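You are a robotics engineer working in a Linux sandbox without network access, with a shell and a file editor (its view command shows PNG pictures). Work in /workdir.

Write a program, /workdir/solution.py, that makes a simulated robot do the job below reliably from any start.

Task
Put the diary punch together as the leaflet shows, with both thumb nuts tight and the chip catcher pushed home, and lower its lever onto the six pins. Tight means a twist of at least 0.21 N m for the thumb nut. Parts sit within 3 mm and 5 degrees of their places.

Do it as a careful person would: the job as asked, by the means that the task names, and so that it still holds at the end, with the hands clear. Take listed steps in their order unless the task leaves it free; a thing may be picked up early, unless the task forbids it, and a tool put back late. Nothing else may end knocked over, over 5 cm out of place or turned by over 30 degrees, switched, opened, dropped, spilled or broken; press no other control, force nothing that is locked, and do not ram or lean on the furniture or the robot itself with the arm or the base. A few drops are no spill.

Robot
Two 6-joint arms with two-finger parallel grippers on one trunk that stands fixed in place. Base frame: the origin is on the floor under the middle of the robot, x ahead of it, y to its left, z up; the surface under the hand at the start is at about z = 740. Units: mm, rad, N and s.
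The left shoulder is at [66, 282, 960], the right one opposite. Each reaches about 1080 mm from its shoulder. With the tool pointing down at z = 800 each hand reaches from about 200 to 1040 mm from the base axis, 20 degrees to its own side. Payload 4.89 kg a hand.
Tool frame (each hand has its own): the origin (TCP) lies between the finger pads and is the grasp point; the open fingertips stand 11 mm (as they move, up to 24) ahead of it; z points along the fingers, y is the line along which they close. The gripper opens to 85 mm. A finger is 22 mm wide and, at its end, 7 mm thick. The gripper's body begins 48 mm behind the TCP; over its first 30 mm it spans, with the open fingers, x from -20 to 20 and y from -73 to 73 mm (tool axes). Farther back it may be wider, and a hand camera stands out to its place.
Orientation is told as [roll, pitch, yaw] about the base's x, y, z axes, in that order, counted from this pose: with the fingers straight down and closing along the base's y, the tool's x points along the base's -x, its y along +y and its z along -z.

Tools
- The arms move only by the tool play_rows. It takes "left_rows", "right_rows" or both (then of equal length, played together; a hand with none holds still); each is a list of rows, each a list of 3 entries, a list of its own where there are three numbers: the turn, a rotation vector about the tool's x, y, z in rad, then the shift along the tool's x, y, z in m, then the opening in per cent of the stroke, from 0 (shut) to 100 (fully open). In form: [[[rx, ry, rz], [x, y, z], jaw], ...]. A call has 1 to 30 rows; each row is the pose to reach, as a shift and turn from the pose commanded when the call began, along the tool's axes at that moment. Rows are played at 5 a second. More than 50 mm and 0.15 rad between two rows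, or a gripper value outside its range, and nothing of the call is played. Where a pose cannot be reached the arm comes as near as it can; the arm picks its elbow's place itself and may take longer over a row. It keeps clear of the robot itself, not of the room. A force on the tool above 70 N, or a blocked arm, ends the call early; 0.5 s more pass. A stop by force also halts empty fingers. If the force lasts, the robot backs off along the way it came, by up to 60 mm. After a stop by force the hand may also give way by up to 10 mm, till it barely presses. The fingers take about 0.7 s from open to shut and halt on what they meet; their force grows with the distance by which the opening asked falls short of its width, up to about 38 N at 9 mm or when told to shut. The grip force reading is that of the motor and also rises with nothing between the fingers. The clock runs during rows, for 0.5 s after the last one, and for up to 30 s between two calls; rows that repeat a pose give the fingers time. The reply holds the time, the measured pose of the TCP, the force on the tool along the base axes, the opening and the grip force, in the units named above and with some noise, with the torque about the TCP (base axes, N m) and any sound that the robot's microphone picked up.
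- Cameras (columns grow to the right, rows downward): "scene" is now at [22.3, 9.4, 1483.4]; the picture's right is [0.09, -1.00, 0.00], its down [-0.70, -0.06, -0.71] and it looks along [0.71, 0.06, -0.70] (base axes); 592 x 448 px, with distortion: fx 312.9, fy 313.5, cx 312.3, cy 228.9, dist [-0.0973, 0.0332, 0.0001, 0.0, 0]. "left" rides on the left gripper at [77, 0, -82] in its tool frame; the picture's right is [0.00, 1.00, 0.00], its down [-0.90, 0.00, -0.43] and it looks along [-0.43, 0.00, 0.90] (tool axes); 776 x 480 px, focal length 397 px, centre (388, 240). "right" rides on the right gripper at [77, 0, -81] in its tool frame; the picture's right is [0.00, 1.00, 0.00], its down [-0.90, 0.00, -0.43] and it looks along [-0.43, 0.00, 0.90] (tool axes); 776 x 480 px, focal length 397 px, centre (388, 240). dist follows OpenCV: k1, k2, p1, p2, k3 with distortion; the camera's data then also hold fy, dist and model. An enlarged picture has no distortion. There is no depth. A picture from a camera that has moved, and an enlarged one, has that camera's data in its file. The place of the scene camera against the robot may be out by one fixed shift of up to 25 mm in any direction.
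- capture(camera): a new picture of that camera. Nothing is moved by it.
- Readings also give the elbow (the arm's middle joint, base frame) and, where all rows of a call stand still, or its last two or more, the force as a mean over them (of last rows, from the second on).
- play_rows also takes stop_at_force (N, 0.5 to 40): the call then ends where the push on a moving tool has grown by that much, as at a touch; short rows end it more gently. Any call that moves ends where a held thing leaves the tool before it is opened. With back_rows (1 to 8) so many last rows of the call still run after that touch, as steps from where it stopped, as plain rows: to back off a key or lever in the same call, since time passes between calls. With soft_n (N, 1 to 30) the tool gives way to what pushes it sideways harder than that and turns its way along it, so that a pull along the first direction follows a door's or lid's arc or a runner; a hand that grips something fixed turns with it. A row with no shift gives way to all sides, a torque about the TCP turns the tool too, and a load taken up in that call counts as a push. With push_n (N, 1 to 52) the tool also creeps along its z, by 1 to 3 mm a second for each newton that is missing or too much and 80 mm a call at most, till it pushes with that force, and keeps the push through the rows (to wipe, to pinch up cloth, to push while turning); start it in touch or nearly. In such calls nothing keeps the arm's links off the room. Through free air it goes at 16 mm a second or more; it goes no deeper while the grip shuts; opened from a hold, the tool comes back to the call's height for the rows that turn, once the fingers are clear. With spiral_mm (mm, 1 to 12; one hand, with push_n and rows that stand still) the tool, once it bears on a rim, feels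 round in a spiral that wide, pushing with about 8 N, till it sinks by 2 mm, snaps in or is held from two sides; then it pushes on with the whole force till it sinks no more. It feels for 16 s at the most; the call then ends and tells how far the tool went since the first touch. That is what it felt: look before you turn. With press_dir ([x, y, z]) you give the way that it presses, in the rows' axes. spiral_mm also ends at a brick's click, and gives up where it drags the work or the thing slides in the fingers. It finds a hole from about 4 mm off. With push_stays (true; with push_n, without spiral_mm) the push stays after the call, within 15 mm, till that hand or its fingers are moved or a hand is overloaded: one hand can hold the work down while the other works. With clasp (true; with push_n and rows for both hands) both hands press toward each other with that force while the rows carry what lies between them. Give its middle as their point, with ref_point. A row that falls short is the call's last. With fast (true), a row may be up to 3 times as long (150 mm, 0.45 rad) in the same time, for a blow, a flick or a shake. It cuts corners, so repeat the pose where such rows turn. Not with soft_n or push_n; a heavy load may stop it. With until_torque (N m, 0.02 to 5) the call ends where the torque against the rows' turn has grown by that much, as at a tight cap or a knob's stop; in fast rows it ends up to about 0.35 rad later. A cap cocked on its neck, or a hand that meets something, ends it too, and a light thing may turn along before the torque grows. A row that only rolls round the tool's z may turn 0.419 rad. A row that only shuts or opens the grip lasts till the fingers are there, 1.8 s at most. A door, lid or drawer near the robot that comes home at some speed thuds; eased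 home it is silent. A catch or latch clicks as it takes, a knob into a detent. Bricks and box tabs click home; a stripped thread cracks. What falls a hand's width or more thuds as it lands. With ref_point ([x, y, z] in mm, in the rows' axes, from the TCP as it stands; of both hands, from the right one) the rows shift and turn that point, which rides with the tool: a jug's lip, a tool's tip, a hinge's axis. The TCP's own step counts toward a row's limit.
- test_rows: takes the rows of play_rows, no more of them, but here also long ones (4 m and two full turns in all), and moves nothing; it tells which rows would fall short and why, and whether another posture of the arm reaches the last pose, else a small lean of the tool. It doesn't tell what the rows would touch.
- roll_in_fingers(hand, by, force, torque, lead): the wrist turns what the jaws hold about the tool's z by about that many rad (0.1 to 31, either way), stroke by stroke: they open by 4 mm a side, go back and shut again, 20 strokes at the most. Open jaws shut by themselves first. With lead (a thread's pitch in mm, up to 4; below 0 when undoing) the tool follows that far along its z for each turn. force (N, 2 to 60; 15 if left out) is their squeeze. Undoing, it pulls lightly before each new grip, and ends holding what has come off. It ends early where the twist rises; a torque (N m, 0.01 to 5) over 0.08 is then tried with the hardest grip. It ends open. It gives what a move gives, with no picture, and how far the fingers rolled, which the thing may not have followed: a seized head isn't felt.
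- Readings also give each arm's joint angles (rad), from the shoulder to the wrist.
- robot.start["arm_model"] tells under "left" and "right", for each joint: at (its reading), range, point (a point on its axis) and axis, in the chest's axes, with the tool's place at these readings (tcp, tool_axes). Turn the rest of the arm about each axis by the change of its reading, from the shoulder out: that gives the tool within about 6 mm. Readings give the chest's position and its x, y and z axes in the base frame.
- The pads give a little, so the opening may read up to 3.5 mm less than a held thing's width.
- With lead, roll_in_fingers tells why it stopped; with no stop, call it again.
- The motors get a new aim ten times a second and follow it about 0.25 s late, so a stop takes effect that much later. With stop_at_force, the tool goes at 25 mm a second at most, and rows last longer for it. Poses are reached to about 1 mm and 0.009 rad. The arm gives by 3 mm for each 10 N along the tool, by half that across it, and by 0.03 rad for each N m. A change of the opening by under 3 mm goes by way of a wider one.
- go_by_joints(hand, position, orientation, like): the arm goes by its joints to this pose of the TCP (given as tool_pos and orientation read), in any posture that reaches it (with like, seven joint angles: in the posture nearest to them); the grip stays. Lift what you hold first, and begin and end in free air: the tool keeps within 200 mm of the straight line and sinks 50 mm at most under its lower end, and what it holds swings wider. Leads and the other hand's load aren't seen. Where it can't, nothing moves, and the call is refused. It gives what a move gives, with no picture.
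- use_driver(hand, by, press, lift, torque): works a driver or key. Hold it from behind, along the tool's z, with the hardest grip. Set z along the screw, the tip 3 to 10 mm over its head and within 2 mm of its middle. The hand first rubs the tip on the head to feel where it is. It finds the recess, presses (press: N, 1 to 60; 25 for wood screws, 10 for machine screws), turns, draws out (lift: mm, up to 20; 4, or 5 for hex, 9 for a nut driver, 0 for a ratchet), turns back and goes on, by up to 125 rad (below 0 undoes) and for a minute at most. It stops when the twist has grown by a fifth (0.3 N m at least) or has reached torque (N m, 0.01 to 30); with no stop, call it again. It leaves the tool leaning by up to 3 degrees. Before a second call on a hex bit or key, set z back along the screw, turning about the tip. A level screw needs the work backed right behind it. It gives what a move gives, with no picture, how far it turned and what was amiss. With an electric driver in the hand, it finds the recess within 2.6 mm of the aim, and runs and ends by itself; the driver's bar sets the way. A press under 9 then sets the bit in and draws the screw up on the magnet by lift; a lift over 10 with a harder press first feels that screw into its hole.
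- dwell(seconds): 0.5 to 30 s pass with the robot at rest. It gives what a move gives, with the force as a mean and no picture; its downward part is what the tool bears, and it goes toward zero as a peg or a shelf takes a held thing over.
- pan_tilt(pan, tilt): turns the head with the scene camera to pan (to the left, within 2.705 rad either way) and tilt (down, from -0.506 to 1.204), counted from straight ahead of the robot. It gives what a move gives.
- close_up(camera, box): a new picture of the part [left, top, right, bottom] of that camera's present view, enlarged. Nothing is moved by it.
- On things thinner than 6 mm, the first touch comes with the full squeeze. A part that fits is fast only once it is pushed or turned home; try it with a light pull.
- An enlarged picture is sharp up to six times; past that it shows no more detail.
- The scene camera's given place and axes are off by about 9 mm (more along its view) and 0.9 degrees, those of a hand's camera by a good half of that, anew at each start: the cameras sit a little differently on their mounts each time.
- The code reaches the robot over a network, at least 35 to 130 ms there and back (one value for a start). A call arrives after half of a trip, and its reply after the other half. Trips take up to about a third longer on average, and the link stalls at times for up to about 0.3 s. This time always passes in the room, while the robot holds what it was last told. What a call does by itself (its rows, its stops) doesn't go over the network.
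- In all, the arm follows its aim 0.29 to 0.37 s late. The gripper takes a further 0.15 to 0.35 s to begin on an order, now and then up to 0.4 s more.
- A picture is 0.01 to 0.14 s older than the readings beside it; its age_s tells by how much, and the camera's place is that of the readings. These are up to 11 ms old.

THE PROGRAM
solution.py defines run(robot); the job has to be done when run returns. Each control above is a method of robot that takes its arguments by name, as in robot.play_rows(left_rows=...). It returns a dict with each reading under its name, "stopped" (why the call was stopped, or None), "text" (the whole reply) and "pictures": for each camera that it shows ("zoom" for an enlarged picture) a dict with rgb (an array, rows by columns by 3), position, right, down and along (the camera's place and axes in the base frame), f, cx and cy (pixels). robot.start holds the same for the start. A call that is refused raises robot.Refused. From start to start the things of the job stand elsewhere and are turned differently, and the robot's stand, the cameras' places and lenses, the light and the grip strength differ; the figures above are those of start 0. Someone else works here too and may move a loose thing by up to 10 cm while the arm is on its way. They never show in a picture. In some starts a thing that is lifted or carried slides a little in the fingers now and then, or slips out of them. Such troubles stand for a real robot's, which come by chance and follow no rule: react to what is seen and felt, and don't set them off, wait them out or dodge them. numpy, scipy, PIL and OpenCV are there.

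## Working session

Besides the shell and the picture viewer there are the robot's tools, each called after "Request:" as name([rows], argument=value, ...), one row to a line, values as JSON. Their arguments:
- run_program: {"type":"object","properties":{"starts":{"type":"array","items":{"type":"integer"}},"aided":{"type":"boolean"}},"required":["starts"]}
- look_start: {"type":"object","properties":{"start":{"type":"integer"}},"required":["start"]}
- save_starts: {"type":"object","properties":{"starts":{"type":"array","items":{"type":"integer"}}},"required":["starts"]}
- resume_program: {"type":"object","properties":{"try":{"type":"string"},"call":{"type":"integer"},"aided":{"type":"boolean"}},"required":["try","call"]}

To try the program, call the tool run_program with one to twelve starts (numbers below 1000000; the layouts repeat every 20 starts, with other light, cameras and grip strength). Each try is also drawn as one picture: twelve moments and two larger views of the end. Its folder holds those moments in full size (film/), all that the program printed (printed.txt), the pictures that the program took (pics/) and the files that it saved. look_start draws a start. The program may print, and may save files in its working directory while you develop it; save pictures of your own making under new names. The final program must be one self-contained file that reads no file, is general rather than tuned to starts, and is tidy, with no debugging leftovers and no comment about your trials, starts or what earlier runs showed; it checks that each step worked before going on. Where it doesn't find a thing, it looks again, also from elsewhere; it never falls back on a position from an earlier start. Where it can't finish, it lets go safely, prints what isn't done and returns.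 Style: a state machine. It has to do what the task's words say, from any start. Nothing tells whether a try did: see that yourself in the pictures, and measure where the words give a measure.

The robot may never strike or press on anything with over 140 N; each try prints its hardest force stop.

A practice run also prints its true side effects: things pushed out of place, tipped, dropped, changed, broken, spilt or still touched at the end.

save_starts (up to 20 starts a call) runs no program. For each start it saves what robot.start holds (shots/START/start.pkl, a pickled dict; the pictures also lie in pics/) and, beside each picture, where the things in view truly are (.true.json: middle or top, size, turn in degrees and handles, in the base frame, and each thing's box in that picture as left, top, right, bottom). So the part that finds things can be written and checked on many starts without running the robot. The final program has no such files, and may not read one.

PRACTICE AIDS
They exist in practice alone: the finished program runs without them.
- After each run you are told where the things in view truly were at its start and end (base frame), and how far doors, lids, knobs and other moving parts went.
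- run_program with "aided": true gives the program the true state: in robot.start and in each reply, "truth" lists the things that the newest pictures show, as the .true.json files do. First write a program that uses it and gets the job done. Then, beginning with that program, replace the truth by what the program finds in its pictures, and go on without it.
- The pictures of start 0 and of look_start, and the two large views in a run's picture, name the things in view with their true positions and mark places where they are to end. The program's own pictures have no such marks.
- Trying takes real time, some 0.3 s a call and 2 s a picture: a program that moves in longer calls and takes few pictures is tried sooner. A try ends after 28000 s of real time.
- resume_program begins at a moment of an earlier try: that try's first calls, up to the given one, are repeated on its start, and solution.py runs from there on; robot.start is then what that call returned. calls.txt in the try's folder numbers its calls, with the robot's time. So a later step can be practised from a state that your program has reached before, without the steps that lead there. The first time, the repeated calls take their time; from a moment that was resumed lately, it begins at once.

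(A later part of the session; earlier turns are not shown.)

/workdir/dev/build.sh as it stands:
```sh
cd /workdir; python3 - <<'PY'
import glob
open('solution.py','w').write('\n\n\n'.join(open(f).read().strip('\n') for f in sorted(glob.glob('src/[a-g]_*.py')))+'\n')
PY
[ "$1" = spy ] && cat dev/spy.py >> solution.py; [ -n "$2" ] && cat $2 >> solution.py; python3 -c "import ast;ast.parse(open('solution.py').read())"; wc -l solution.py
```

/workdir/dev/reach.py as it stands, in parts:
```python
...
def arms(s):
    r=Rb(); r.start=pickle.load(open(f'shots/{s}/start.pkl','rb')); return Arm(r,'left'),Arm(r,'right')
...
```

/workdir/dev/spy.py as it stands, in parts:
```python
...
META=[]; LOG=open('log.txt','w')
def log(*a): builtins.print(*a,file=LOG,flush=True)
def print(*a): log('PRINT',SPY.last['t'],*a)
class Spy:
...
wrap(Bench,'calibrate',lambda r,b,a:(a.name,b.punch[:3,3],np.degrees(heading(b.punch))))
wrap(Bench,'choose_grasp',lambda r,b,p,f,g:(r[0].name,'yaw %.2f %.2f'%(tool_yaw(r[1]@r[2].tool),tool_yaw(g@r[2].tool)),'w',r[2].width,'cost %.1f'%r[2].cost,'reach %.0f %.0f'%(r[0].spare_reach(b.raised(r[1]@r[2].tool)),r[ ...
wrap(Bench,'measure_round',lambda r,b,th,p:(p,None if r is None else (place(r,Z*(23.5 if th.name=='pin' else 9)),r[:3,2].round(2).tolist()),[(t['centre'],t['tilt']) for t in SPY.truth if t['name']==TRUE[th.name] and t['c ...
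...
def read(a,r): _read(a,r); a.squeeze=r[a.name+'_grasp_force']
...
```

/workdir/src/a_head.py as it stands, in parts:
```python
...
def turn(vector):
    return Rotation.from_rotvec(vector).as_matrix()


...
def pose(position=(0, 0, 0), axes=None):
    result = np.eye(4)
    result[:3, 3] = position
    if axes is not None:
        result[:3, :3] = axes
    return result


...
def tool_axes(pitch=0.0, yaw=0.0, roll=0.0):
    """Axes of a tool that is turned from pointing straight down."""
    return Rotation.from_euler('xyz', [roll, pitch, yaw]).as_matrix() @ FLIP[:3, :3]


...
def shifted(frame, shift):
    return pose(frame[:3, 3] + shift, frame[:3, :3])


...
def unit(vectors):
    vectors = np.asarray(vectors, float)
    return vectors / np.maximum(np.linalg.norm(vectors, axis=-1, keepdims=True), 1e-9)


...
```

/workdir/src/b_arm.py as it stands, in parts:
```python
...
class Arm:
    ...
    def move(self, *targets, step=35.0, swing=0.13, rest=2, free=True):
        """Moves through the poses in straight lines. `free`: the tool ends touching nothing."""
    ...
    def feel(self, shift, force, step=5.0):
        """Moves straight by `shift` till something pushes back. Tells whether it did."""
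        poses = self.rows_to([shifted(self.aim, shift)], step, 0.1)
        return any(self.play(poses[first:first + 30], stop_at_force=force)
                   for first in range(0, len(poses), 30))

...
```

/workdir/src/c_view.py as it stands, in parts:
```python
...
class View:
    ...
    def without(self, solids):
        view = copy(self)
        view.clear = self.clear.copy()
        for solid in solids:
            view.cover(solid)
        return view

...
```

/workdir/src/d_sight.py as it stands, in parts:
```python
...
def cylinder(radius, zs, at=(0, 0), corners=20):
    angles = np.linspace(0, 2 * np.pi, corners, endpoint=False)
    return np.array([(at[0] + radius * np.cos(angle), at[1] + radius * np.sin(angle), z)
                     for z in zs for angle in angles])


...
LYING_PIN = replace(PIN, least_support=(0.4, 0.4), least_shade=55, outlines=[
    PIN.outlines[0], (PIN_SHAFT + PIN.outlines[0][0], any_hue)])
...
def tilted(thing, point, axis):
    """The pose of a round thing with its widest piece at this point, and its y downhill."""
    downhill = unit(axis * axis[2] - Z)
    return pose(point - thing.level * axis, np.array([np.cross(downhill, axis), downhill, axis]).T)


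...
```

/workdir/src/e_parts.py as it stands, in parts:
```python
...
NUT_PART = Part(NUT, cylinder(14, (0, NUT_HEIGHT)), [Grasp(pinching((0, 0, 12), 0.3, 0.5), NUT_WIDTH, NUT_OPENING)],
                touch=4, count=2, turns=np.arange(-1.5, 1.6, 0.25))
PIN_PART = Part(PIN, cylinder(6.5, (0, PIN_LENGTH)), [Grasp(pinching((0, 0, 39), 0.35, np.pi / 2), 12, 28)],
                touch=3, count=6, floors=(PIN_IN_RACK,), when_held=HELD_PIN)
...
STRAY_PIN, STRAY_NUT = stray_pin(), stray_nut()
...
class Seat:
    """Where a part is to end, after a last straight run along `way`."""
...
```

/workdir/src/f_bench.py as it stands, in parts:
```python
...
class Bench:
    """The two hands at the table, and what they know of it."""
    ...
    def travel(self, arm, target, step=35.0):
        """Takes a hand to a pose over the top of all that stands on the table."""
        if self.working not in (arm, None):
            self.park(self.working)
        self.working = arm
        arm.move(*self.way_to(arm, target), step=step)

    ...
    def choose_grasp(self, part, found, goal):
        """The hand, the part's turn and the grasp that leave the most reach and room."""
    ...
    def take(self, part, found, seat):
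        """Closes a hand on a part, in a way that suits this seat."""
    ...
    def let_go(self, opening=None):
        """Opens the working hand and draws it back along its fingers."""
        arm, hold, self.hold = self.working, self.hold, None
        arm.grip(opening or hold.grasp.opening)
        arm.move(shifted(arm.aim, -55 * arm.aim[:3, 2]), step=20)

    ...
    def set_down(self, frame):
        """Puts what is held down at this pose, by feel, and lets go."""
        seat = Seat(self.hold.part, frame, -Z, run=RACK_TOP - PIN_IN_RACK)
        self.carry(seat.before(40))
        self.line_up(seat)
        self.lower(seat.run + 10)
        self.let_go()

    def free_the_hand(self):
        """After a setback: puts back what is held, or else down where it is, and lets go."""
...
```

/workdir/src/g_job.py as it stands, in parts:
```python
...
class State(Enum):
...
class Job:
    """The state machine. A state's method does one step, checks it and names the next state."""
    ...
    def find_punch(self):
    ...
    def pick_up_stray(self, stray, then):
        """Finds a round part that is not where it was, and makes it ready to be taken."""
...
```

```bash
cd /workdir && cat > dev/x_far.py <<'EOF'

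_overview=Bench.overview
def experiment(job):
    b=job.bench; job.state=job.find_punch(); job.state=State.STRAY_PIN
    rng=np.random.default_rng(int(abs(b.arms[0].mount[0,3])*1000))
    L=[t for m in META for t in m['truth'] if t['name']=='leaflet'][0]
    nrm=turn(Z*np.radians(L['yaw']+90))[:,0]
    foot=lambda y:L['centre'][0]+(-96-(y-L['centre'][1])*nrm[1])/nrm[0]
    cover=[np.vstack([f[:3,3]+cylinder(9,(10,50))]) for f in b.loose[PIN_PART]]
    f=min(b.loose[PIN_PART],key=lambda f:f[0,3]+f[1,3]*0.1); b.loose[PIN_PART]=[]
    b.loose[NUT_PART]=[n for n in b.loose[NUT_PART]]
    def overview(s,p,y):
        v,m=_overview(s,p,y); return v.without(cover),m
    Bench.overview=overview
    b.take(PIN_PART,f,job.pins[0]); a=b.hold.arm
    a.move(shifted(a.aim,40*Z),step=15)
    b.travel(a,pose((700,-330,810),tool_axes(-0.8,0.8))); a.feel(-50*Z,3); b.let_go()
    b.last_seen[PIN_PART]=pose((700,-330,740))
    S=STRAY_PIN
    for k in range(5):
        for attempt in range(4):
            try:
                job.pick_up_stray(S,None)
                if b.loose[S.laid]: log('PRINT',SPY.last['t'],'FETCHED',attempt); break
                b.loose[PIN_PART]=[]
            except (Setback,SPY.Refused) as e: log('PRINT',SPY.last['t'],'setback',e); b.free_the_hand()
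        else: return
        if k==4: return
        F=b.loose[S.laid].pop()
        while True:
            y=rng.uniform(-250,-75); d=rng.uniform(0,2*np.pi); ax=unit((np.cos(d),np.sin(d),0.04))
            x=min(foot(y)-rng.uniform(12,40)-23.5*abs(ax[0]),1015)
            if x-23.5*abs(ax[0])>890 or y>-95 or y<-245: break
        goal=tilted(LYING_PIN,np.array([x,y,745.6])+17.5*ax,ax)
        log('PRINT',SPY.last['t'],'far %.0f %.0f dir %.0f foot %.0f'%(x,y,np.degrees(d),foot(y)))
        arm,fr,g=b.choose_grasp(replace(S.fallen,turns=(0,)),goal,F)
        try:
            one=replace(S.fallen,grasps=[g],turns=(0,))
            b.take(one,F,Seat(one,goal,-Z,run=0)); b.set_down(goal)
        except (Setback,SPY.Refused) as e: log('PRINT',SPY.last['t'],'placing failed',e); b.hold=None; b.free_the_hand()
        b.bumps=[]; b.last_seen[PIN_PART]=pose((860,-170,745))
def run(robot):
    global SPY
    SPY=Spy(robot); t0=time.process_time()
    try:
        SPY.job=Job(SPY); experiment(SPY.job)
    except Exception: log('CRASH',traceback.format_exc()); builtins.print('CRASH')
    finally: pickle.dump(META,open('meta.pkl','wb')); log('calls',SPY.n,'cpu',time.process_time()-t0)
EOF
python3 - <<'EOF'
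s=open('/workdir/dev/spy.py').read()
s=s.replace("'w',r[2].width,'cost","'lean %.2f'%np.arccos(-(r[1]@r[2].tool)[2,2]),'w',r[2].width,'cost")
open('/workdir/dev/spy.py','w').write(s)
EOF
sh dev/build.sh spy dev/x_far.py
```

```text
1710 solution.py
```

Request:
run_program(starts=[19,1,6,14], aided=true)

```text
start 19: the program ran to its end; ended at 687 s after 233 calls; force stops 0; side effects: none; picture: runs/028_start19/film.png
truly, at the start (base frame, mm): chip catcher middle [678.0, 288.0, 750.0], turned -91.0 degrees; die plate middle [890.0, 290.0, 756.0], turned -90.0 degrees; pin guide middle [778.0, 332.0, 750.0], turned -88.0 degrees; punch pin middle [810.0, -130.0, 768.0], turned -90.0 degrees; punch pin middle [810.0, -170.0, 768.0], turned -90.0 degrees; punch pin middle [810.0, -210.0, 768.0], turned -90.0 degrees; punch pin middle [860.0, -130.0, 768.0], turned -90.0 degrees; punch pin middle [860.0, -170.0, 768.0], turned -90.0 degrees; punch pin middle [860.0, -210.0, 768.0], turned -90.0 degrees; thumb nut middle [610.0, -87.0, 749.0], turned -78.0 degrees; thumb nut middle [732.0, -94.0, 749.0], turned -111.0 degrees; diary punch lever middle [940.0, 50.0, 927.0], turned to 125.0 degrees (shut 0.0, open 125.0)
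truly, at the end (base frame, mm): chip catcher middle [678.0, 288.0, 750.0], turned -91.0 degrees; die plate middle [890.0, 290.0, 756.0], turned -90.0 degrees; pin guide middle [778.0, 332.0, 750.0], turned -88.0 degrees; punch pin middle [810.0, -130.0, 768.0], turned -90.0 degrees; punch pin middle [810.0, -170.0, 768.0], turned -90.0 degrees; punch pin middle [707.0, -204.0, 745.0], turned -140.0 degrees; punch pin middle [860.0, -130.0, 768.0], turned -90.0 degrees; punch pin middle [860.0, -170.0, 768.0], turned -90.0 degrees; punch pin middle [860.0, -210.0, 768.0], turned -90.0 degrees; thumb nut middle [610.0, -87.0, 749.0], turned -78.0 degrees; thumb nut middle [732.0, -94.0, 749.0], turned -111.0 degrees; diary punch lever middle [940.0, 50.0, 927.0], turned to 125.0 degrees (shut 0.0, open 125.0); leaflet middle [1137.0, -194.0, 873.0], turned -76.0 degrees
truly, parts that move: diary punch lever turns from 0 (shut) to 125 (open) degrees: 125 at the start, 125 to 125 on the way, 125 at the end

start 1: the program ran to its end; ended at 661 s after 212 calls; force stops 0; side effects: none; picture: runs/028_start1/film.png
truly, at the start (base frame, mm): chip catcher middle [699.0, 257.0, 750.0], turned -73.0 degrees; die plate middle [890.0, 290.0, 756.0], turned -90.0 degrees; pin guide middle [810.0, 327.0, 750.0], turned -85.0 degrees; punch pin middle [810.0, -130.0, 768.0], turned -90.0 degrees; punch pin middle [810.0, -170.0, 768.0], turned -90.0 degrees; punch pin middle [810.0, -210.0, 768.0], turned -90.0 degrees; punch pin middle [860.0, -130.0, 768.0], turned -90.0 degrees; punch pin middle [860.0, -170.0, 768.0], turned -90.0 degrees; punch pin middle [860.0, -210.0, 768.0], turned -90.0 degrees; thumb nut middle [654.0, -43.0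, 749.0], turned -72.0 degrees; thumb nut middle [711.0, -109.0, 749.0], turned -125.0 degrees; diary punch lever middle [940.0, 50.0, 927.0], turned to 125.0 degrees (shut 0.0, open 125.0)
truly, at the end (base frame, mm): chip catcher middle [699.0, 257.0, 750.0], turned -73.0 degrees; die plate middle [890.0, 290.0, 756.0], turned -90.0 degrees; pin guide middle [810.0, 327.0, 750.0], turned -85.0 degrees; punch pin middle [810.0, -130.0, 768.0], turned -90.0 degrees; punch pin middle [810.0, -170.0, 768.0], turned -90.0 degrees; punch pin middle [707.0, -205.0, 745.0], turned 53.0 degrees; punch pin middle [860.0, -130.0, 768.0], turned -90.0 degrees; punch pin middle [860.0, -170.0, 768.0], turned -90.0 degrees; punch pin middle [860.0, -210.0, 768.0], turned -90.0 degrees; thumb nut middle [654.0, -43.0, 749.0], turned -72.0 degrees; thumb nut middle [711.0, -109.0, 749.0], turned -125.0 degrees; diary punch lever middle [940.0, 50.0, 927.0], turned to 125.0 degrees (shut 0.0, open 125.0); leaflet middle [1065.0, -158.0, 873.0], turned -106.0 degrees
truly, parts that move: diary punch lever turns from 0 (shut) to 125 (open) degrees: 125 at the start, 125 to 125 on the way, 125 at the end

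start 6: the program ran to its end; ended at 414 s after 155 calls; force stops 0; side effects: punch pin on the floor; picture: runs/028_start6/film.png
truly, at the start (base frame, mm): chip catcher middle [649.0, 267.0, 750.0], turned -110.0 degrees; die plate middle [890.0, 290.0, 756.0], turned -90.0 degrees; pin guide middle [788.0, 288.0, 750.0], turned -97.0 degrees; punch pin middle [810.0, -130.0, 768.0], turned -90.0 degrees; punch pin middle [810.0, -170.0, 768.0], turned -90.0 degrees; punch pin middle [810.0, -210.0, 768.0], turned -90.0 degrees; punch pin middle [860.0, -130.0, 768.0], turned -90.0 degrees; punch pin middle [860.0, -170.0, 768.0], turned -90.0 degrees; punch pin middle [860.0, -210.0, 768.0], turned -90.0 degrees; thumb nut middle [643.0, -83.0, 749.0], turned -129.0 degrees; thumb nut middle [613.0, -175.0, 749.0], turned -60.0 degrees; diary punch lever middle [940.0, 50.0, 927.0], turned to 125.0 degrees (shut 0.0, open 125.0)
truly, at the end (base frame, mm): chip catcher middle [649.0, 267.0, 750.0], turned -110.0 degrees; die plate middle [890.0, 290.0, 756.0], turned -90.0 degrees; pin guide middle [788.0, 288.0, 750.0], turned -97.0 degrees; punch pin middle [810.0, -130.0, 768.0], turned -90.0 degrees; punch pin middle [810.0, -170.0, 768.0], turned -90.0 degrees; punch pin middle [-216.0, -480.0, 6.0], turned -87.0 degrees; thumb nut middle [643.0, -83.0, 749.0], turned -129.0 degrees; thumb nut middle [613.0, -175.0, 749.0], turned -60.0 degrees
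truly, parts that move: diary punch lever turns from 0 (shut) to 125 (open) degrees: 125 at the start, 125 to 125 on the way, 125 at the end

start 14: the program ran to its end; ended at 550 s after 177 calls; force stops 0; side effects: none; picture: runs/028_start14/film.png
truly, at the start (base frame, mm): chip catcher middle [646.0, 281.0, 750.0], turned -86.0 degrees; die plate middle [893.0, 294.0, 756.0], turned -90.0 degrees; pin guide middle [815.0, 296.0, 750.0], turned -98.0 degrees; punch pin middle [810.0, -130.0, 768.0], turned -90.0 degrees; punch pin middle [810.0, -170.0, 768.0], turned -90.0 degrees; punch pin middle [810.0, -210.0, 768.0], turned -90.0 degrees; punch pin middle [860.0, -130.0, 768.0], turned -90.0 degrees; punch pin middle [860.0, -170.0, 768.0], turned -90.0 degrees; punch pin middle [860.0, -210.0, 768.0], turned -90.0 degrees; thumb nut middle [647.0, -142.0, 749.0], turned -72.0 degrees; thumb nut middle [733.0, -248.0, 749.0], turned -86.0 degrees
truly, at the end (base frame, mm): chip catcher middle [646.0, 281.0, 750.0], turned -86.0 degrees; die plate middle [893.0, 294.0, 756.0], turned -90.0 degrees; pin guide middle [815.0, 296.0, 750.0], turned -98.0 degrees; punch pin middle [810.0, -130.0, 768.0], turned -90.0 degrees; punch pin middle [810.0, -170.0, 768.0], turned -90.0 degrees; punch pin middle [706.0, -204.0, 746.0], turned 35.0 degrees; punch pin middle [860.0, -130.0, 768.0], turned -90.0 degrees; punch pin middle [860.0, -170.0, 768.0], turned -90.0 degrees; punch pin middle [860.0, -210.0, 768.0], turned -90.0 degrees; thumb nut middle [647.0, -142.0, 749.0], turned -72.0 degrees; thumb nut middle [734.0, -252.0, 749.0], turned -82.0 degrees; diary punch lever middle [940.0, 50.0, 927.0], turned to 125.0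 degrees (shut 0.0, open 125.0); leaflet middle [1139.0, -252.0, 873.0], turned -86.0 degrees
truly, parts that move: diary punch lever turns from 0 (shut) to 125 (open) degrees: 125 at the start, 125 to 125 on the way, 125 at the end
```

```bash
cd /workdir && cp -r runs/028_start* data/; for d in runs/028_start*; do echo == $d; grep -E "PRINT|CRASH|Error|SLIP|stop:|measure_round \[|choose_grasp| take |^calls" $d/log.txt | sed -E 's/measure_round \[[^]]*\]/meas/; s/array//g; s/ +/ /g; s/choose_grasp/grasp/; s/\(\[(81|86)[0-9]\.0, -[0-9.]+, 76[89]\.0\], [0-9]\),? ?//g' | cut -c1-125 | awk '/ meas / && /(70[0-9]|69[0-9])\.[0-9]? ?, -20/ {next} {print}'; done | head -150
```

```text
== runs/028_start1
 61.9 grasp right yaw 1.57 1.57 lean 0.35 w 12 cost 0.0 reach 145 41
 81.9 take pin w 12.1 21.4
 109.0 meas (([ 724.9, -304.8, 745.2]), [-0.7, -0.71, 0.02]) [([725.0, -305.0, 746.0], 88), ]
 109.0 grasp right yaw -2.35 2.25 lean 0.02 w 11 cost 0.0 reach 233 218
 145.4 take pin w 12.0 21.2
PRINT 183.9 FETCHED 0
PRINT 183.9 far 945 -109 dir 46 foot 979
 183.9 grasp right yaw 0.81 2.24 lean 0.54 w 9 cost 3.5 reach 95 152
 183.9 grasp right yaw 2.24 0.81 lean 0.53 w 9 cost 3.5 reach 152 95
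 210.6 take pin w 9.0 20.9
 244.0 meas (([ 945.6, -107.3, 745.9]), [0.69, 0.72, 0.03]) [([946.0, -107.0, 745.0], 87), ]
 244.0 grasp right yaw 0.80 2.25 lean 0.53 w 9 cost 3.5 reach 91 149
 273.7 take pin w 10.0 20.2
PRINT 309.2 FETCHED 0
PRINT 309.2 far 912 -225 dir 209 foot 946
 309.2 grasp right yaw 0.21 -1.19 lean 0.04 w 9 cost 5.8 reach 25 215
 309.2 grasp right yaw -1.19 0.21 lean 0.04 w 9 cost 5.8 reach 215 25
 333.8 take pin w 12.0 21.3
 365.6 meas (([ 913.6, -226.8, 745.9]), [-0.97, -0.23, 0.03]) [([914.0, -227.0, 745.0], 87), ]
 365.6 grasp right yaw 0.23 -0.89 lean 0.03 w 9 cost 1.2 reach 26 215
 394.6 take pin w 12.3 21.1
PRINT 421.3 FETCHED 0
PRINT 421.3 far 932 -118 dir 44 foot 977
 421.3 grasp right yaw 0.76 2.25 lean 0.54 w 9 cost 2.4 reach 104 155
 421.3 grasp right yaw 2.25 0.76 lean 0.53 w 9 cost 2.4 reach 155 104
 449.0 take pin w 10.0 21.0
 486.2 meas (([ 932.3, -117.8, 745.6]), [0.72, 0.69, 0.03]) [([932.0, -118.0, 745.0], 88), ]
 486.2 grasp right yaw 0.76 2.25 lean 0.53 w 9 cost 2.4 reach 103 154
 516.7 take pin w 10.2 20.9
PRINT 550.0 FETCHED 0
PRINT 550.0 far 922 -185 dir 258 foot 957
 550.0 grasp right yaw 0.01 -2.25 lean 0.49 w 47.0 cost 18.5 reach 125 99
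 550.0 grasp right yaw -2.25 0.01 lean 0.49 w 47.0 cost 18.5 reach 99 125
PRINT 581.6 placing failed the pin is not between the fingers
 603.0 meas (([ 707.2, -214.1, 745.6]), [0.12, 0.99, 0.03]) [([707.0, -214.0, 745.0], 88), ]
 603.0 grasp right yaw 1.45 2.25 lean 0.03 w 11 cost 0.0 reach 215 218
 630.1 take pin w 11.7 21.2
PRINT 661.2 FETCHED 0
calls 212 cpu 195.172097653
== runs/028_start14
 62.3 grasp right yaw 1.57 1.57 lean 0.35 w 12 cost 0.0 reach 144 41
 83.5 take pin w 11.9 19.4
 110.9 meas (([ 732.9, -301.2, 746.5]), [-0.62, -0.79, 0.02]) [([733.0, -301.0, 746.0], 88), ]
 110.9 grasp right yaw -2.23 2.25 lean 0.02 w 11 cost 0.0 reach 224 219
 147.1 take pin w 12.0 19.5
PRINT 185.1 FETCHED 0
PRINT 185.1 far 1003 -242 dir 220 foot 1042
 185.1 grasp right yaw -2.44 2.25 lean 0.46 w 11 cost 0.0 reach 60 260
 185.1 grasp right yaw 2.25 -2.44 lean 0.47 w 11 cost 0.0 reach 260 60
 212.3 take pin w 11.6 19.7
 260.8 meas (([1002.9, -243.2, 746.5]), [-0.76, -0.65, 0.03]) [([1004.0, -243.0, 745.0], 87), ]
 260.8 grasp right yaw -2.43 2.25 lean 0.47 w 11 cost 0.0 reach 62 261
 294.1 take pin w 11.7 19.7
PRINT 338.4 FETCHED 0
PRINT 338.4 far 976 -173 dir 174 foot 1037
 338.4 grasp right yaw -0.10 -0.91 lean 0.46 w 11 cost 0.0 reach 78 259
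 338.4 grasp right yaw -0.91 -0.10 lean 0.46 w 11 cost 0.0 reach 259 78
 365.8 take pin w 11.8 19.9
PRINT 367.6 placing failed the pin is not between the fingers
 386.9 meas (([ 728.1, -217.5, 746.6]), [-0.73, 0.68, 0.02]) [([728.0, -218.0, 746.0], 88), ]
PRINT 386.9 FETCHED 0
PRINT 386.9 far 972 -141 dir 6 foot 1035
 386.9 grasp right yaw 0.11 2.39 lean 0.54 w 9 cost 1.2 reach 72 127
 386.9 grasp right yaw 2.39 0.11 lean 0.52 w 9 cost 1.2 reach 127 72
 411.1 take pin w 11.0 20.1
 SLIP ['carry', 'travel', 'move', 'play'] 412.8 [727.1, -217.2, 808.2] 10.3 -> 415.3 [734.2, -209.6, 910.5] 0.1 30
 stop: 415.3 stopped in row 10 (right hand): the held thing left the tool; the commanded pose is now the measured one
PRINT 415.3 placing failed the part slipped out of the fingers
 437.0 meas (([ 783.6, -262.6, 746.8]), [0.74, -0.68, 0.03]) [([783.0, -262.0, 746.0], 88), ]
 437.0 grasp right yaw -0.74 2.25 lean 0.03 w 11 cost 0.0 reach 155 219
 469.6 take pin w 11.9 19.5
PRINT 506.6 FETCHED 0
PRINT 506.6 far 1005 -145 dir 105 foot 1035
 506.6 grasp right yaw 0.04 0.48 lean 0.49 w 47.0 cost 18.5 reach 42 344
 506.6 grasp right yaw 0.48 0.04 lean 0.50 w 47.0 cost 18.5 reach 344 42
PRINT 530.8 placing failed the fingers met something on the way to the pin
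PRINT 549.7 FETCHED 0
calls 177 cpu 157.408157564
== runs/028_start19
 61.7 grasp right yaw 1.57 1.57 lean 0.35 w 12 cost 0.0 reach 145 41
 82.3 take pin w 12.0 30.9
 109.0 meas (([ 735.7, -314.5, 744.4]), [-0.49, -0.87, 0.01]) [([736.0, -315.0, 746.0], 88), ]
 109.0 grasp right yaw -2.08 2.25 lean 0.01 w 11 cost 0.0 reach 224 219
 144.6 take pin w 11.5 31.1
 SLIP ['carry', 'travel', 'move', 'play'] 146.3 [727.6, -329.6, 804.9] 11.5 -> 148.4 [727.6, -330.5, 907.3] 0.0 30
 stop: 148.4 stopped in row 8 (right hand): the held thing left the tool; the commanded pose is now the measured one
PRINT 148.4 setback the part slipped out of the fingers
 169.1 meas (([ 659.6, -407.7, 744.4]), [0.07, 1.0, 0.02]) [([660.0, -408.0, 746.0], 88), ]
 169.1 grasp right yaw 1.50 2.25 lean 0.02 w 11 cost 0.0 reach 294 219
 196.8 take pin w 11.9 30.8
PRINT 233.4 FETCHED 1
PRINT 233.4 far 981 -171 dir 207 foot 1032
 233.4 grasp right yaw 0.47 -0.89 lean 0.46 w 11 cost 0.0 reach 80 264
 233.4 grasp right yaw -0.89 0.47 lean 0.48 w 11 cost 0.0 reach 264 80
 260.3 take pin w 12.3 30.6
 298.1 meas (([ 980.8, -171.2, 745.3]), [-0.88, -0.47, 0.02]) [([981.0, -171.0, 745.0], 87), ]
 298.1 grasp right yaw 0.49 -0.89 lean 0.48 w 11 cost 0.0 reach 83 261
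 326.4 take pin w 12.2 30.7
PRINT 358.8 FETCHED 0
PRINT 358.8 far 1000 -233 dir 359 foot 1048
 358.8 grasp right yaw -0.02 2.26 lean 0.54 w 9 cost 1.2 reach 67 162
 358.8 grasp right yaw 2.26 -0.02 lean 0.52 w 9 cost 1.2 reach 162 67
 381.6 take pin w 12.1 30.1
 422.1 meas (([1001.5, -232.8, 745.7]), [1.0, 0.0, 0.03]) [([1001.0, -233.0, 745.0], 87), ]
 422.1 grasp right yaw 0.00 2.25 lean 0.53 w 9 cost 1.2 reach 65 160
 455.6 take pin w 10.2 31.0
PRINT 491.3 FETCHED 0
PRINT 491.3 far 1010 -161 dir 279 foot 1030
 491.3 grasp right yaw 0.18 -2.45 lean 0.50 w 47.0 cost 21.5 reach 47 85
 491.3 grasp right yaw -2.45 0.18 lean 0.50 w 47.0 cost 21.5 reach 85 47
PRINT 523.0 placing failed the pin is not between the fingers
 546.6 meas (([ 707.7, -232.9, 744.1]), [-0.4, 0.91, 0.02]) [([708.0, -233.0, 745.0], 87), ]
PRINT 546.6 FETCHED 0
PRINT 546.6 far 985 -176 dir 316 foot 1034
 546.6 grasp right yaw -0.76 1.99 lean 0.54 w 9 cost 3.5 reach 22 191
 546.6 grasp right yaw 1.99 -0.76 lean 0.52 w 9 cost 3.5 reach 191 22
 570.6 take pin w 10.0 30.7
 612.4 meas (([ 984.6, -176.6, 746. ]), [0.72, -0.69, 0.03]) [([985.0, -176.0, 745.0], 87), ]
 612.4 grasp right yaw -0.76 2.25 lean 0.53 w 9 cost 3.5 reach 21 151
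 645.1 take pin w 9.9 30.5
PRINT 686.9 FETCHED 0
calls 233 cpu 197.092957924
== runs/028_start6
 62.7 grasp right yaw 1.57 1.57 lean 0.35 w 12 cost 0.0 reach 145 41
 83.8 take pin w 12.1 29.4
 111.9 meas (([ 723.3, -312.2, 746. ]), [-0.62, -0.79, 0.02]) [([723.0, -312.0, 746.0], 88), ]
 111.9 grasp right yaw -2.23 2.25 lean 0.02 w 11 cost 0.0 reach 234 220
 148.2 take pin w 11.6 30.0
PRINT 190.4 FETCHED 0
PRINT 190.4 far 982 -117 dir 255 foot 1023
 190.4 grasp right yaw 0.06 -2.15 lean 0.49 w 47.0 cost 17.0 reach 46 111
 190.4 grasp right yaw -2.15 0.06 lean 0.49 w 47.0 cost 17.0 reach 111 46
PRINT 223.4 placing failed the pin is not between the fingers
 245.3 grasp right yaw 0.97 2.25 lean 0.02 w 11 cost 0.0 reach 210 220
 274.1 take pin w 11.6 28.8
 SLIP ['carry', 'travel', 'move', 'play'] 275.8 [714.4, -192.4, 807.5] 11.6 -> 279.5 [697.8, -190.9, 909.5] 0.0 22
 stop: 279.5 stopped in row 16 (right hand): the held thing left the tool; the commanded pose is now the measured one
PRINT 279.5 setback the part slipped out of the fingers
PRINT 322.9 setback no loose pin is to be seen
PRINT 367.0 setback no loose pin is to be seen
PRINT 411.0 setback no loose pin is to be seen
calls 155 cpu 76.78183374000001
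```

```bash
cd /workdir && ls && ls src dev && wc -l src/*.py && cat dev/build.sh && cat src/a_head.py src/b_arm.py
```

```text
__pycache__
data
dev
pics
runs
shots
solution.py
src
src_v0
start0
dev:
build.sh
c_left0.npy
collect.py
ed.py
exp.py
geo.py
lib0.py
lib1.py
load.py
mont.py
pr.sh
reach.py
show.py
slides.py
solution_021.py
spy.py
sum.sh
t_cal.py
t_cal2.py
t_dims.py
t_find.py
t_hand.py
t_loose.py
t_patch.py
t_pdims.py
t_pin.py
t_round.py
t_seat.py
t_slide.py
unused.py
x_drop.py
x_dropnut.py
x_far.py
x_inject.py

src:
a_head.py
b_arm.py
c_view.py
d_sight.py
e_parts.py
f_bench.py
g_job.py
  153 src/a_head.py
  152 src/b_arm.py
   86 src/c_view.py
  361 src/d_sight.py
  215 src/e_parts.py
  360 src/f_bench.py
  258 src/g_job.py
 1585 total
cd /workdir; python3 - <<'PY'
import glob
open('solution.py','w').write('\n\n\n'.join(open(f).read().strip('\n') for f in sorted(glob.glob('src/[a-g]_*.py')))+'\n')
PY
[ "$1" = spy ] && cat dev/spy.py >> solution.py; [ -n "$2" ] && cat $2 >> solution.py; python3 -c "import ast;ast.parse(open('solution.py').read())"; wc -l solution.py
"""Puts the six-hole diary punch together as its leaflet shows.

Order: chip catcher, die plate, pin guide, two thumb nuts, six pins, lever.
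Lengths are in mm, angles in rad, forces in N. Poses are 4 x 4 matrices in the
base frame. The punch's own frame lies on the table midway between its studs,
with x towards the lever's hinge and y along the row of holes.
"""
from collections import defaultdict
from contextlib import suppress
from copy import copy
from dataclasses import dataclass, replace
from enum import Enum
from itertools import product

import cv2
import numpy as np
from scipy import fft, ndimage
from scipy.spatial.transform import Rotation

TABLE_Z = 740.0                 # rough; measured once the punch is in view

# The punch, in its own frame.
PLATE_TOP = 6.0
BLOCK_TOP = 36.0
TUNNEL_MOUTH = -45.0
STUD_Y = 78.0
STUD_TOP = 73.0
PIN_HOLES_Y = 19.0 * np.arange(-2.5, 3.0)
HINGE = np.array([65.0, 0.0, 102.0])
LEVER_OPEN = np.radians(125)
HANDLE_RADIUS = 168.0
LEVER_FOOT = 35.0               # the open lever leans back from here,
LEAFLET_FOOT = 110.0            # and the leaflet from here or farther off
LEANING_BACK = 1 / 3

# The parts. Each has its origin in the middle of its underside.
DIE_THICK = 9.0
DIE_REST = 12.0
GUIDE_THICK = 20.0
GUIDE_TOP = BLOCK_TOP + DIE_THICK + GUIDE_THICK
CATCHER_HOME = -8.0
NUT_HEIGHT = 18.0
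NUT_WIDTH = 27.0
NUT_OPENING = 37.0
PIN_LENGTH = 47.0
PIN_HEAD = 12.0
PIN_IN_RACK = 5.0
RACK_TOP = 19.0
RACK_MARGIN = 21.0              # from the outer pins to its edge
PIN_SEAT = GUIDE_TOP - 16.5
UPRIGHT = 0.96                  # the least cosine of the lean of a part that stands

# Twists on a thumb nut, in N m. It is tight from 0.21 on.
SNUG = 0.12
TIGHT_ENOUGH = 0.30
TIGHTEN_TO = 0.45

# The gripper and its camera.
STROKE = 85.0
PINCH = 19.0                    # ahead of the TCP: where the pads hold a part
CAMERA_AT = np.array([77.0, 0.0, -82.0])
CLEAR_SIGHT = np.array([-0.36, 0.0, 0.93])      # a line of sight that passes the fingers
MOUNT_SPREAD = (4, 4, 7, 0.012, 0.012, 0.012)
HAND_RADIUS = 80.0              # the room that it needs to turn in
CARRY_HEIGHT = 170.0            # of the TCP over the table

SHADE_NOISE = 3.0               # the pictures' grain

SETBACKS_A_STEP = 6
SETBACKS_IN_ALL = 30

X, Y, Z = np.eye(3)
FLIP = np.diag([-1.0, 1.0, -1.0, 1.0])     # a tool that points straight down
MIRROR = np.diag([1.0, -1.0, 1.0, 1.0])


class Setback(Exception):
    """A step went wrong in a way that another attempt may mend."""


# --------------------------------------------------------------------------
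# Poses
# --------------------------------------------------------------------------

def turn(vector):
    return Rotation.from_rotvec(vector).as_matrix()


def turn_vector(matrix):
    return Rotation.from_matrix(matrix).as_rotvec()


def pose(position=(0, 0, 0), axes=None):
    result = np.eye(4)
    result[:3, 3] = position
    if axes is not None:
        result[:3, :3] = axes
    return result


def nudge(change):
    return pose(change[:3], turn(change[3:]))


def change_of(frame):
    return np.concatenate([frame[:3, 3], turn_vector(frame[:3, :3])])


def upright(position, yaw):
    return pose(position, turn(Z * yaw))


def tool_axes(pitch=0.0, yaw=0.0, roll=0.0):
    """Axes of a tool that is turned from pointing straight down."""
    return Rotation.from_euler('xyz', [roll, pitch, yaw]).as_matrix() @ FLIP[:3, :3]


def inverse(frame):
    return np.linalg.inv(frame)


def place(frame, points):
    return np.asarray(points, float) @ frame[:3, :3].T + frame[:3, 3]


def shifted(frame, shift):
    return pose(frame[:3, 3] + shift, frame[:3, :3])


def heading(frame):
    return np.arctan2(frame[1, 0], frame[0, 0])


def tool_yaw(tool):
    return heading(tool @ FLIP)


def unit(vectors):
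    vectors = np.asarray(vectors, float)
    return vectors / np.maximum(np.linalg.norm(vectors, axis=-1, keepdims=True), 1e-9)


def gap(a, b):
    """Distance and angle between two poses."""
    return (np.linalg.norm(a[:3, 3] - b[:3, 3]),
            np.linalg.norm(turn_vector(a[:3, :3].T @ b[:3, :3])))


def blend(a, b, share):
    swing = turn_vector(a[:3, :3].T @ b[:3, :3])
    return pose(a[:3, 3] + share * (b[:3, 3] - a[:3, 3]), a[:3, :3] @ turn(share * swing))


# --------------------------------------------------------------------------
# Arms
# --------------------------------------------------------------------------

class Arm:
    """One arm. Rows count from the commanded pose, so that pose is tracked as `aim`."""

    def __init__(self, robot, name):
        self.robot = robot
        self.name = name
        self.side = 1 if name == 'left' else -1
        self.read(robot.start)
        self.lens = robot.start['pictures'][name]
        self.mount = inverse(self.tool) @ given_pose(self.lens)
        self.opening = min(self.width, STROKE)
        self.take_aim_from_reading()
        self.measure_links(robot.start)

    def read(self, reply):
        roll, pitch, yaw = reply[self.name + '_orientation']
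        self.tool = pose(reply[self.name + '_tool_pos'], tool_axes(pitch, yaw, roll))
        self.force = np.array(reply[self.name + '_force'])
        self.moment = np.array(reply[self.name + '_moment'])
        self.width = reply[self.name + '_width']

    def take_aim_from_reading(self):
        self.aim = self.tool.copy()
        self.readings = 1

    def measure_links(self, start):
        model = start['arm_model'][self.name]
        chest = pose(start['chest position'], np.array(start['chest axes']).T)
        joints = place(chest, model['point'])
        across = unit(chest[:3, :3] @ model['axis'][1])
        tcp = place(chest, model['tcp'])
        along = chest[:3, :3] @ model['tool_axes'][2]

        def in_plane(vector):
            return np.linalg.norm(vector - across * (vector @ across))

        self.shoulder = joints[0]
        self.span = in_plane(joints[3] - joints[1]) + in_plane(joints[4] - joints[3])
        self.hand_length = (tcp - joints[5]) @ along
        wrist = tcp - self.hand_length * along
        self.wrist_length = np.linalg.norm(wrist - joints[5])
        self.wrist_offset = (wrist - joints[0]) @ across

    def spare_reach(self, tool):
        """How far the elbow is from being stretched out with the tool at this pose."""
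        wrist = tool[:3, 3] - self.hand_length * tool[:3, 2] - self.shoulder
        distance = max(np.hypot(wrist[0], wrist[1]), 2 * abs(self.wrist_offset))
        bearing = np.arctan2(wrist[1], wrist[0]) - np.arcsin(self.wrist_offset / distance)
        across = turn(Z * bearing) @ Y
        forearm_end = (wrist - self.wrist_offset * across
                       + self.wrist_length * unit(np.cross(across, tool[:3, 2])))
        return self.span - np.linalg.norm(forearm_end)

    def within_reach(self, tool):
        """This pose, drawn towards the shoulder if the elbow would be stretched out."""
        inward = unit((self.shoulder - tool[:3, 3]) * (1, 1, 0))
        return shifted(tool, inward * np.clip(18 - self.spare_reach(tool), 0, 80))

    def play(self, poses, **options):
        """Plays one call. Returns why it was stopped, or None."""
        start, back = self.aim, inverse(self.aim)
        rows = []
        for target in poses:
            step = back @ target
            rows.append([turn_vector(step[:3, :3]).tolist(), (step[:3, 3] / 1000).tolist(),
                         float(100 * self.opening / STROKE)])
        reply = self.robot.play_rows(**{self.name + '_rows': rows}, **options)
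        self.read(reply)
        stopped = reply['stopped']
        if stopped and "row's line" in stopped:
            self.aim = min((blend(a, b, share) for a, b in zip([start] + poses, poses)
                            for share in np.linspace(0, 1, 11)),
                           key=lambda on_line: np.dot(gap(on_line, self.tool), (1, 100)))
        elif stopped or 'push_n' in options:
            self.take_aim_from_reading()
        else:
            self.aim = poses[-1]
        if stopped and 'left the tool' in stopped and 'until_torque' not in options:
            raise Setback('the part slipped out of the fingers')
        if stopped and not options:
            raise Setback('the %s arm was stopped: %s' % (self.name, stopped))
        return stopped

    def rows_to(self, targets, step, swing):
        poses, last = [], self.aim
        for target in targets:
            distance, angle = gap(last, target)
            count = int(np.ceil(max(distance / step, angle / swing, 1e-3)))
            poses += [blend(last, target, (k + 1) / count) for k in range(count)]
            last = target
        return poses

    def move(self, *targets, step=35.0, swing=0.13, rest=2, free=True):
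        """Moves through the poses in straight lines. `free`: the tool ends touching nothing."""
        poses = self.rows_to(targets, step, swing) + [targets[-1]] * rest
        for first in range(0, len(poses), 30):
            self.play(poses[first:first + 30])
        if free and rest >= 2:
            distance, angle = gap(self.aim, self.tool)
            if distance > 12 or angle > 0.08:
                self.take_aim_from_reading()
                raise Setback('the %s arm fell short of a pose' % self.name)
            self.readings += 1
            self.aim = blend(self.aim, self.tool, max(0.15, 1 / self.readings))

    def settle(self, target, point=(0, 0, 0), within=0.4):
        """Nudges the tool until a point that rides with it stands over its target."""
        for _ in range(4):
            miss = place(target, point) - place(self.tool, point)
            twist = turn_vector(target[:3, :3] @ self.tool[:3, :3].T)
            if np.hypot(miss[0], miss[1]) < within and abs(twist[2]) < 0.005:
                return
            nudged = pose(self.aim[:3, 3], turn(0.6 * twist) @ self.aim[:3, :3])
            nudged = shifted(nudged, place(self.aim, point) + 0.7 * miss - place(nudged, point))
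            self.move(nudged, rest=1)

    def feel(self, shift, force, step=5.0):
        """Moves straight by `shift` till something pushes back. Tells whether it did."""
        poses = self.rows_to([shifted(self.aim, shift)], step, 0.1)
        return any(self.play(poses[first:first + 30], stop_at_force=force)
                   for first in range(0, len(poses), 30))

    def search_hole(self, force, radius):
        """Feels round in a spiral, pressing straight down."""
        down = self.aim[:3, :3].T @ -Z
        self.play([self.aim] * 2, push_n=force, spiral_mm=radius, press_dir=down.tolist())

    def grip(self, opening):
        self.opening = opening
        self.play([self.aim] * 2)

    def dwell(self, seconds):
        self.read(self.robot.dwell(seconds=seconds))

    def look(self, around=None):
        """A picture from the hand's camera; enlarged to just show the points `around`."""
        if around is None:
            return View(self.robot.capture(camera=self.name)['pictures'][self.name], self)
        rows, columns = self.lens['rgb'].shape[:2]
        seen = place(inverse(self.tool @ self.mount), around)
        pixels = seen[:, :2] / seen[:, 2:] * self.lens['f'] + (self.lens['cx'], self.lens['cy'])
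        low, high = pixels.min(0), pixels.max(0)
        size = np.array([columns, rows]) * np.clip(max((high - low) / (columns, rows)), 0.2, 1)
        corner = np.clip((low + high - size) / 2, 0, (columns, rows) - size)
        box = [int(value) for value in (*corner, *(corner + size))]
        return View(self.robot.close_up(camera=self.name, box=box)['pictures']['zoom'], self)
```

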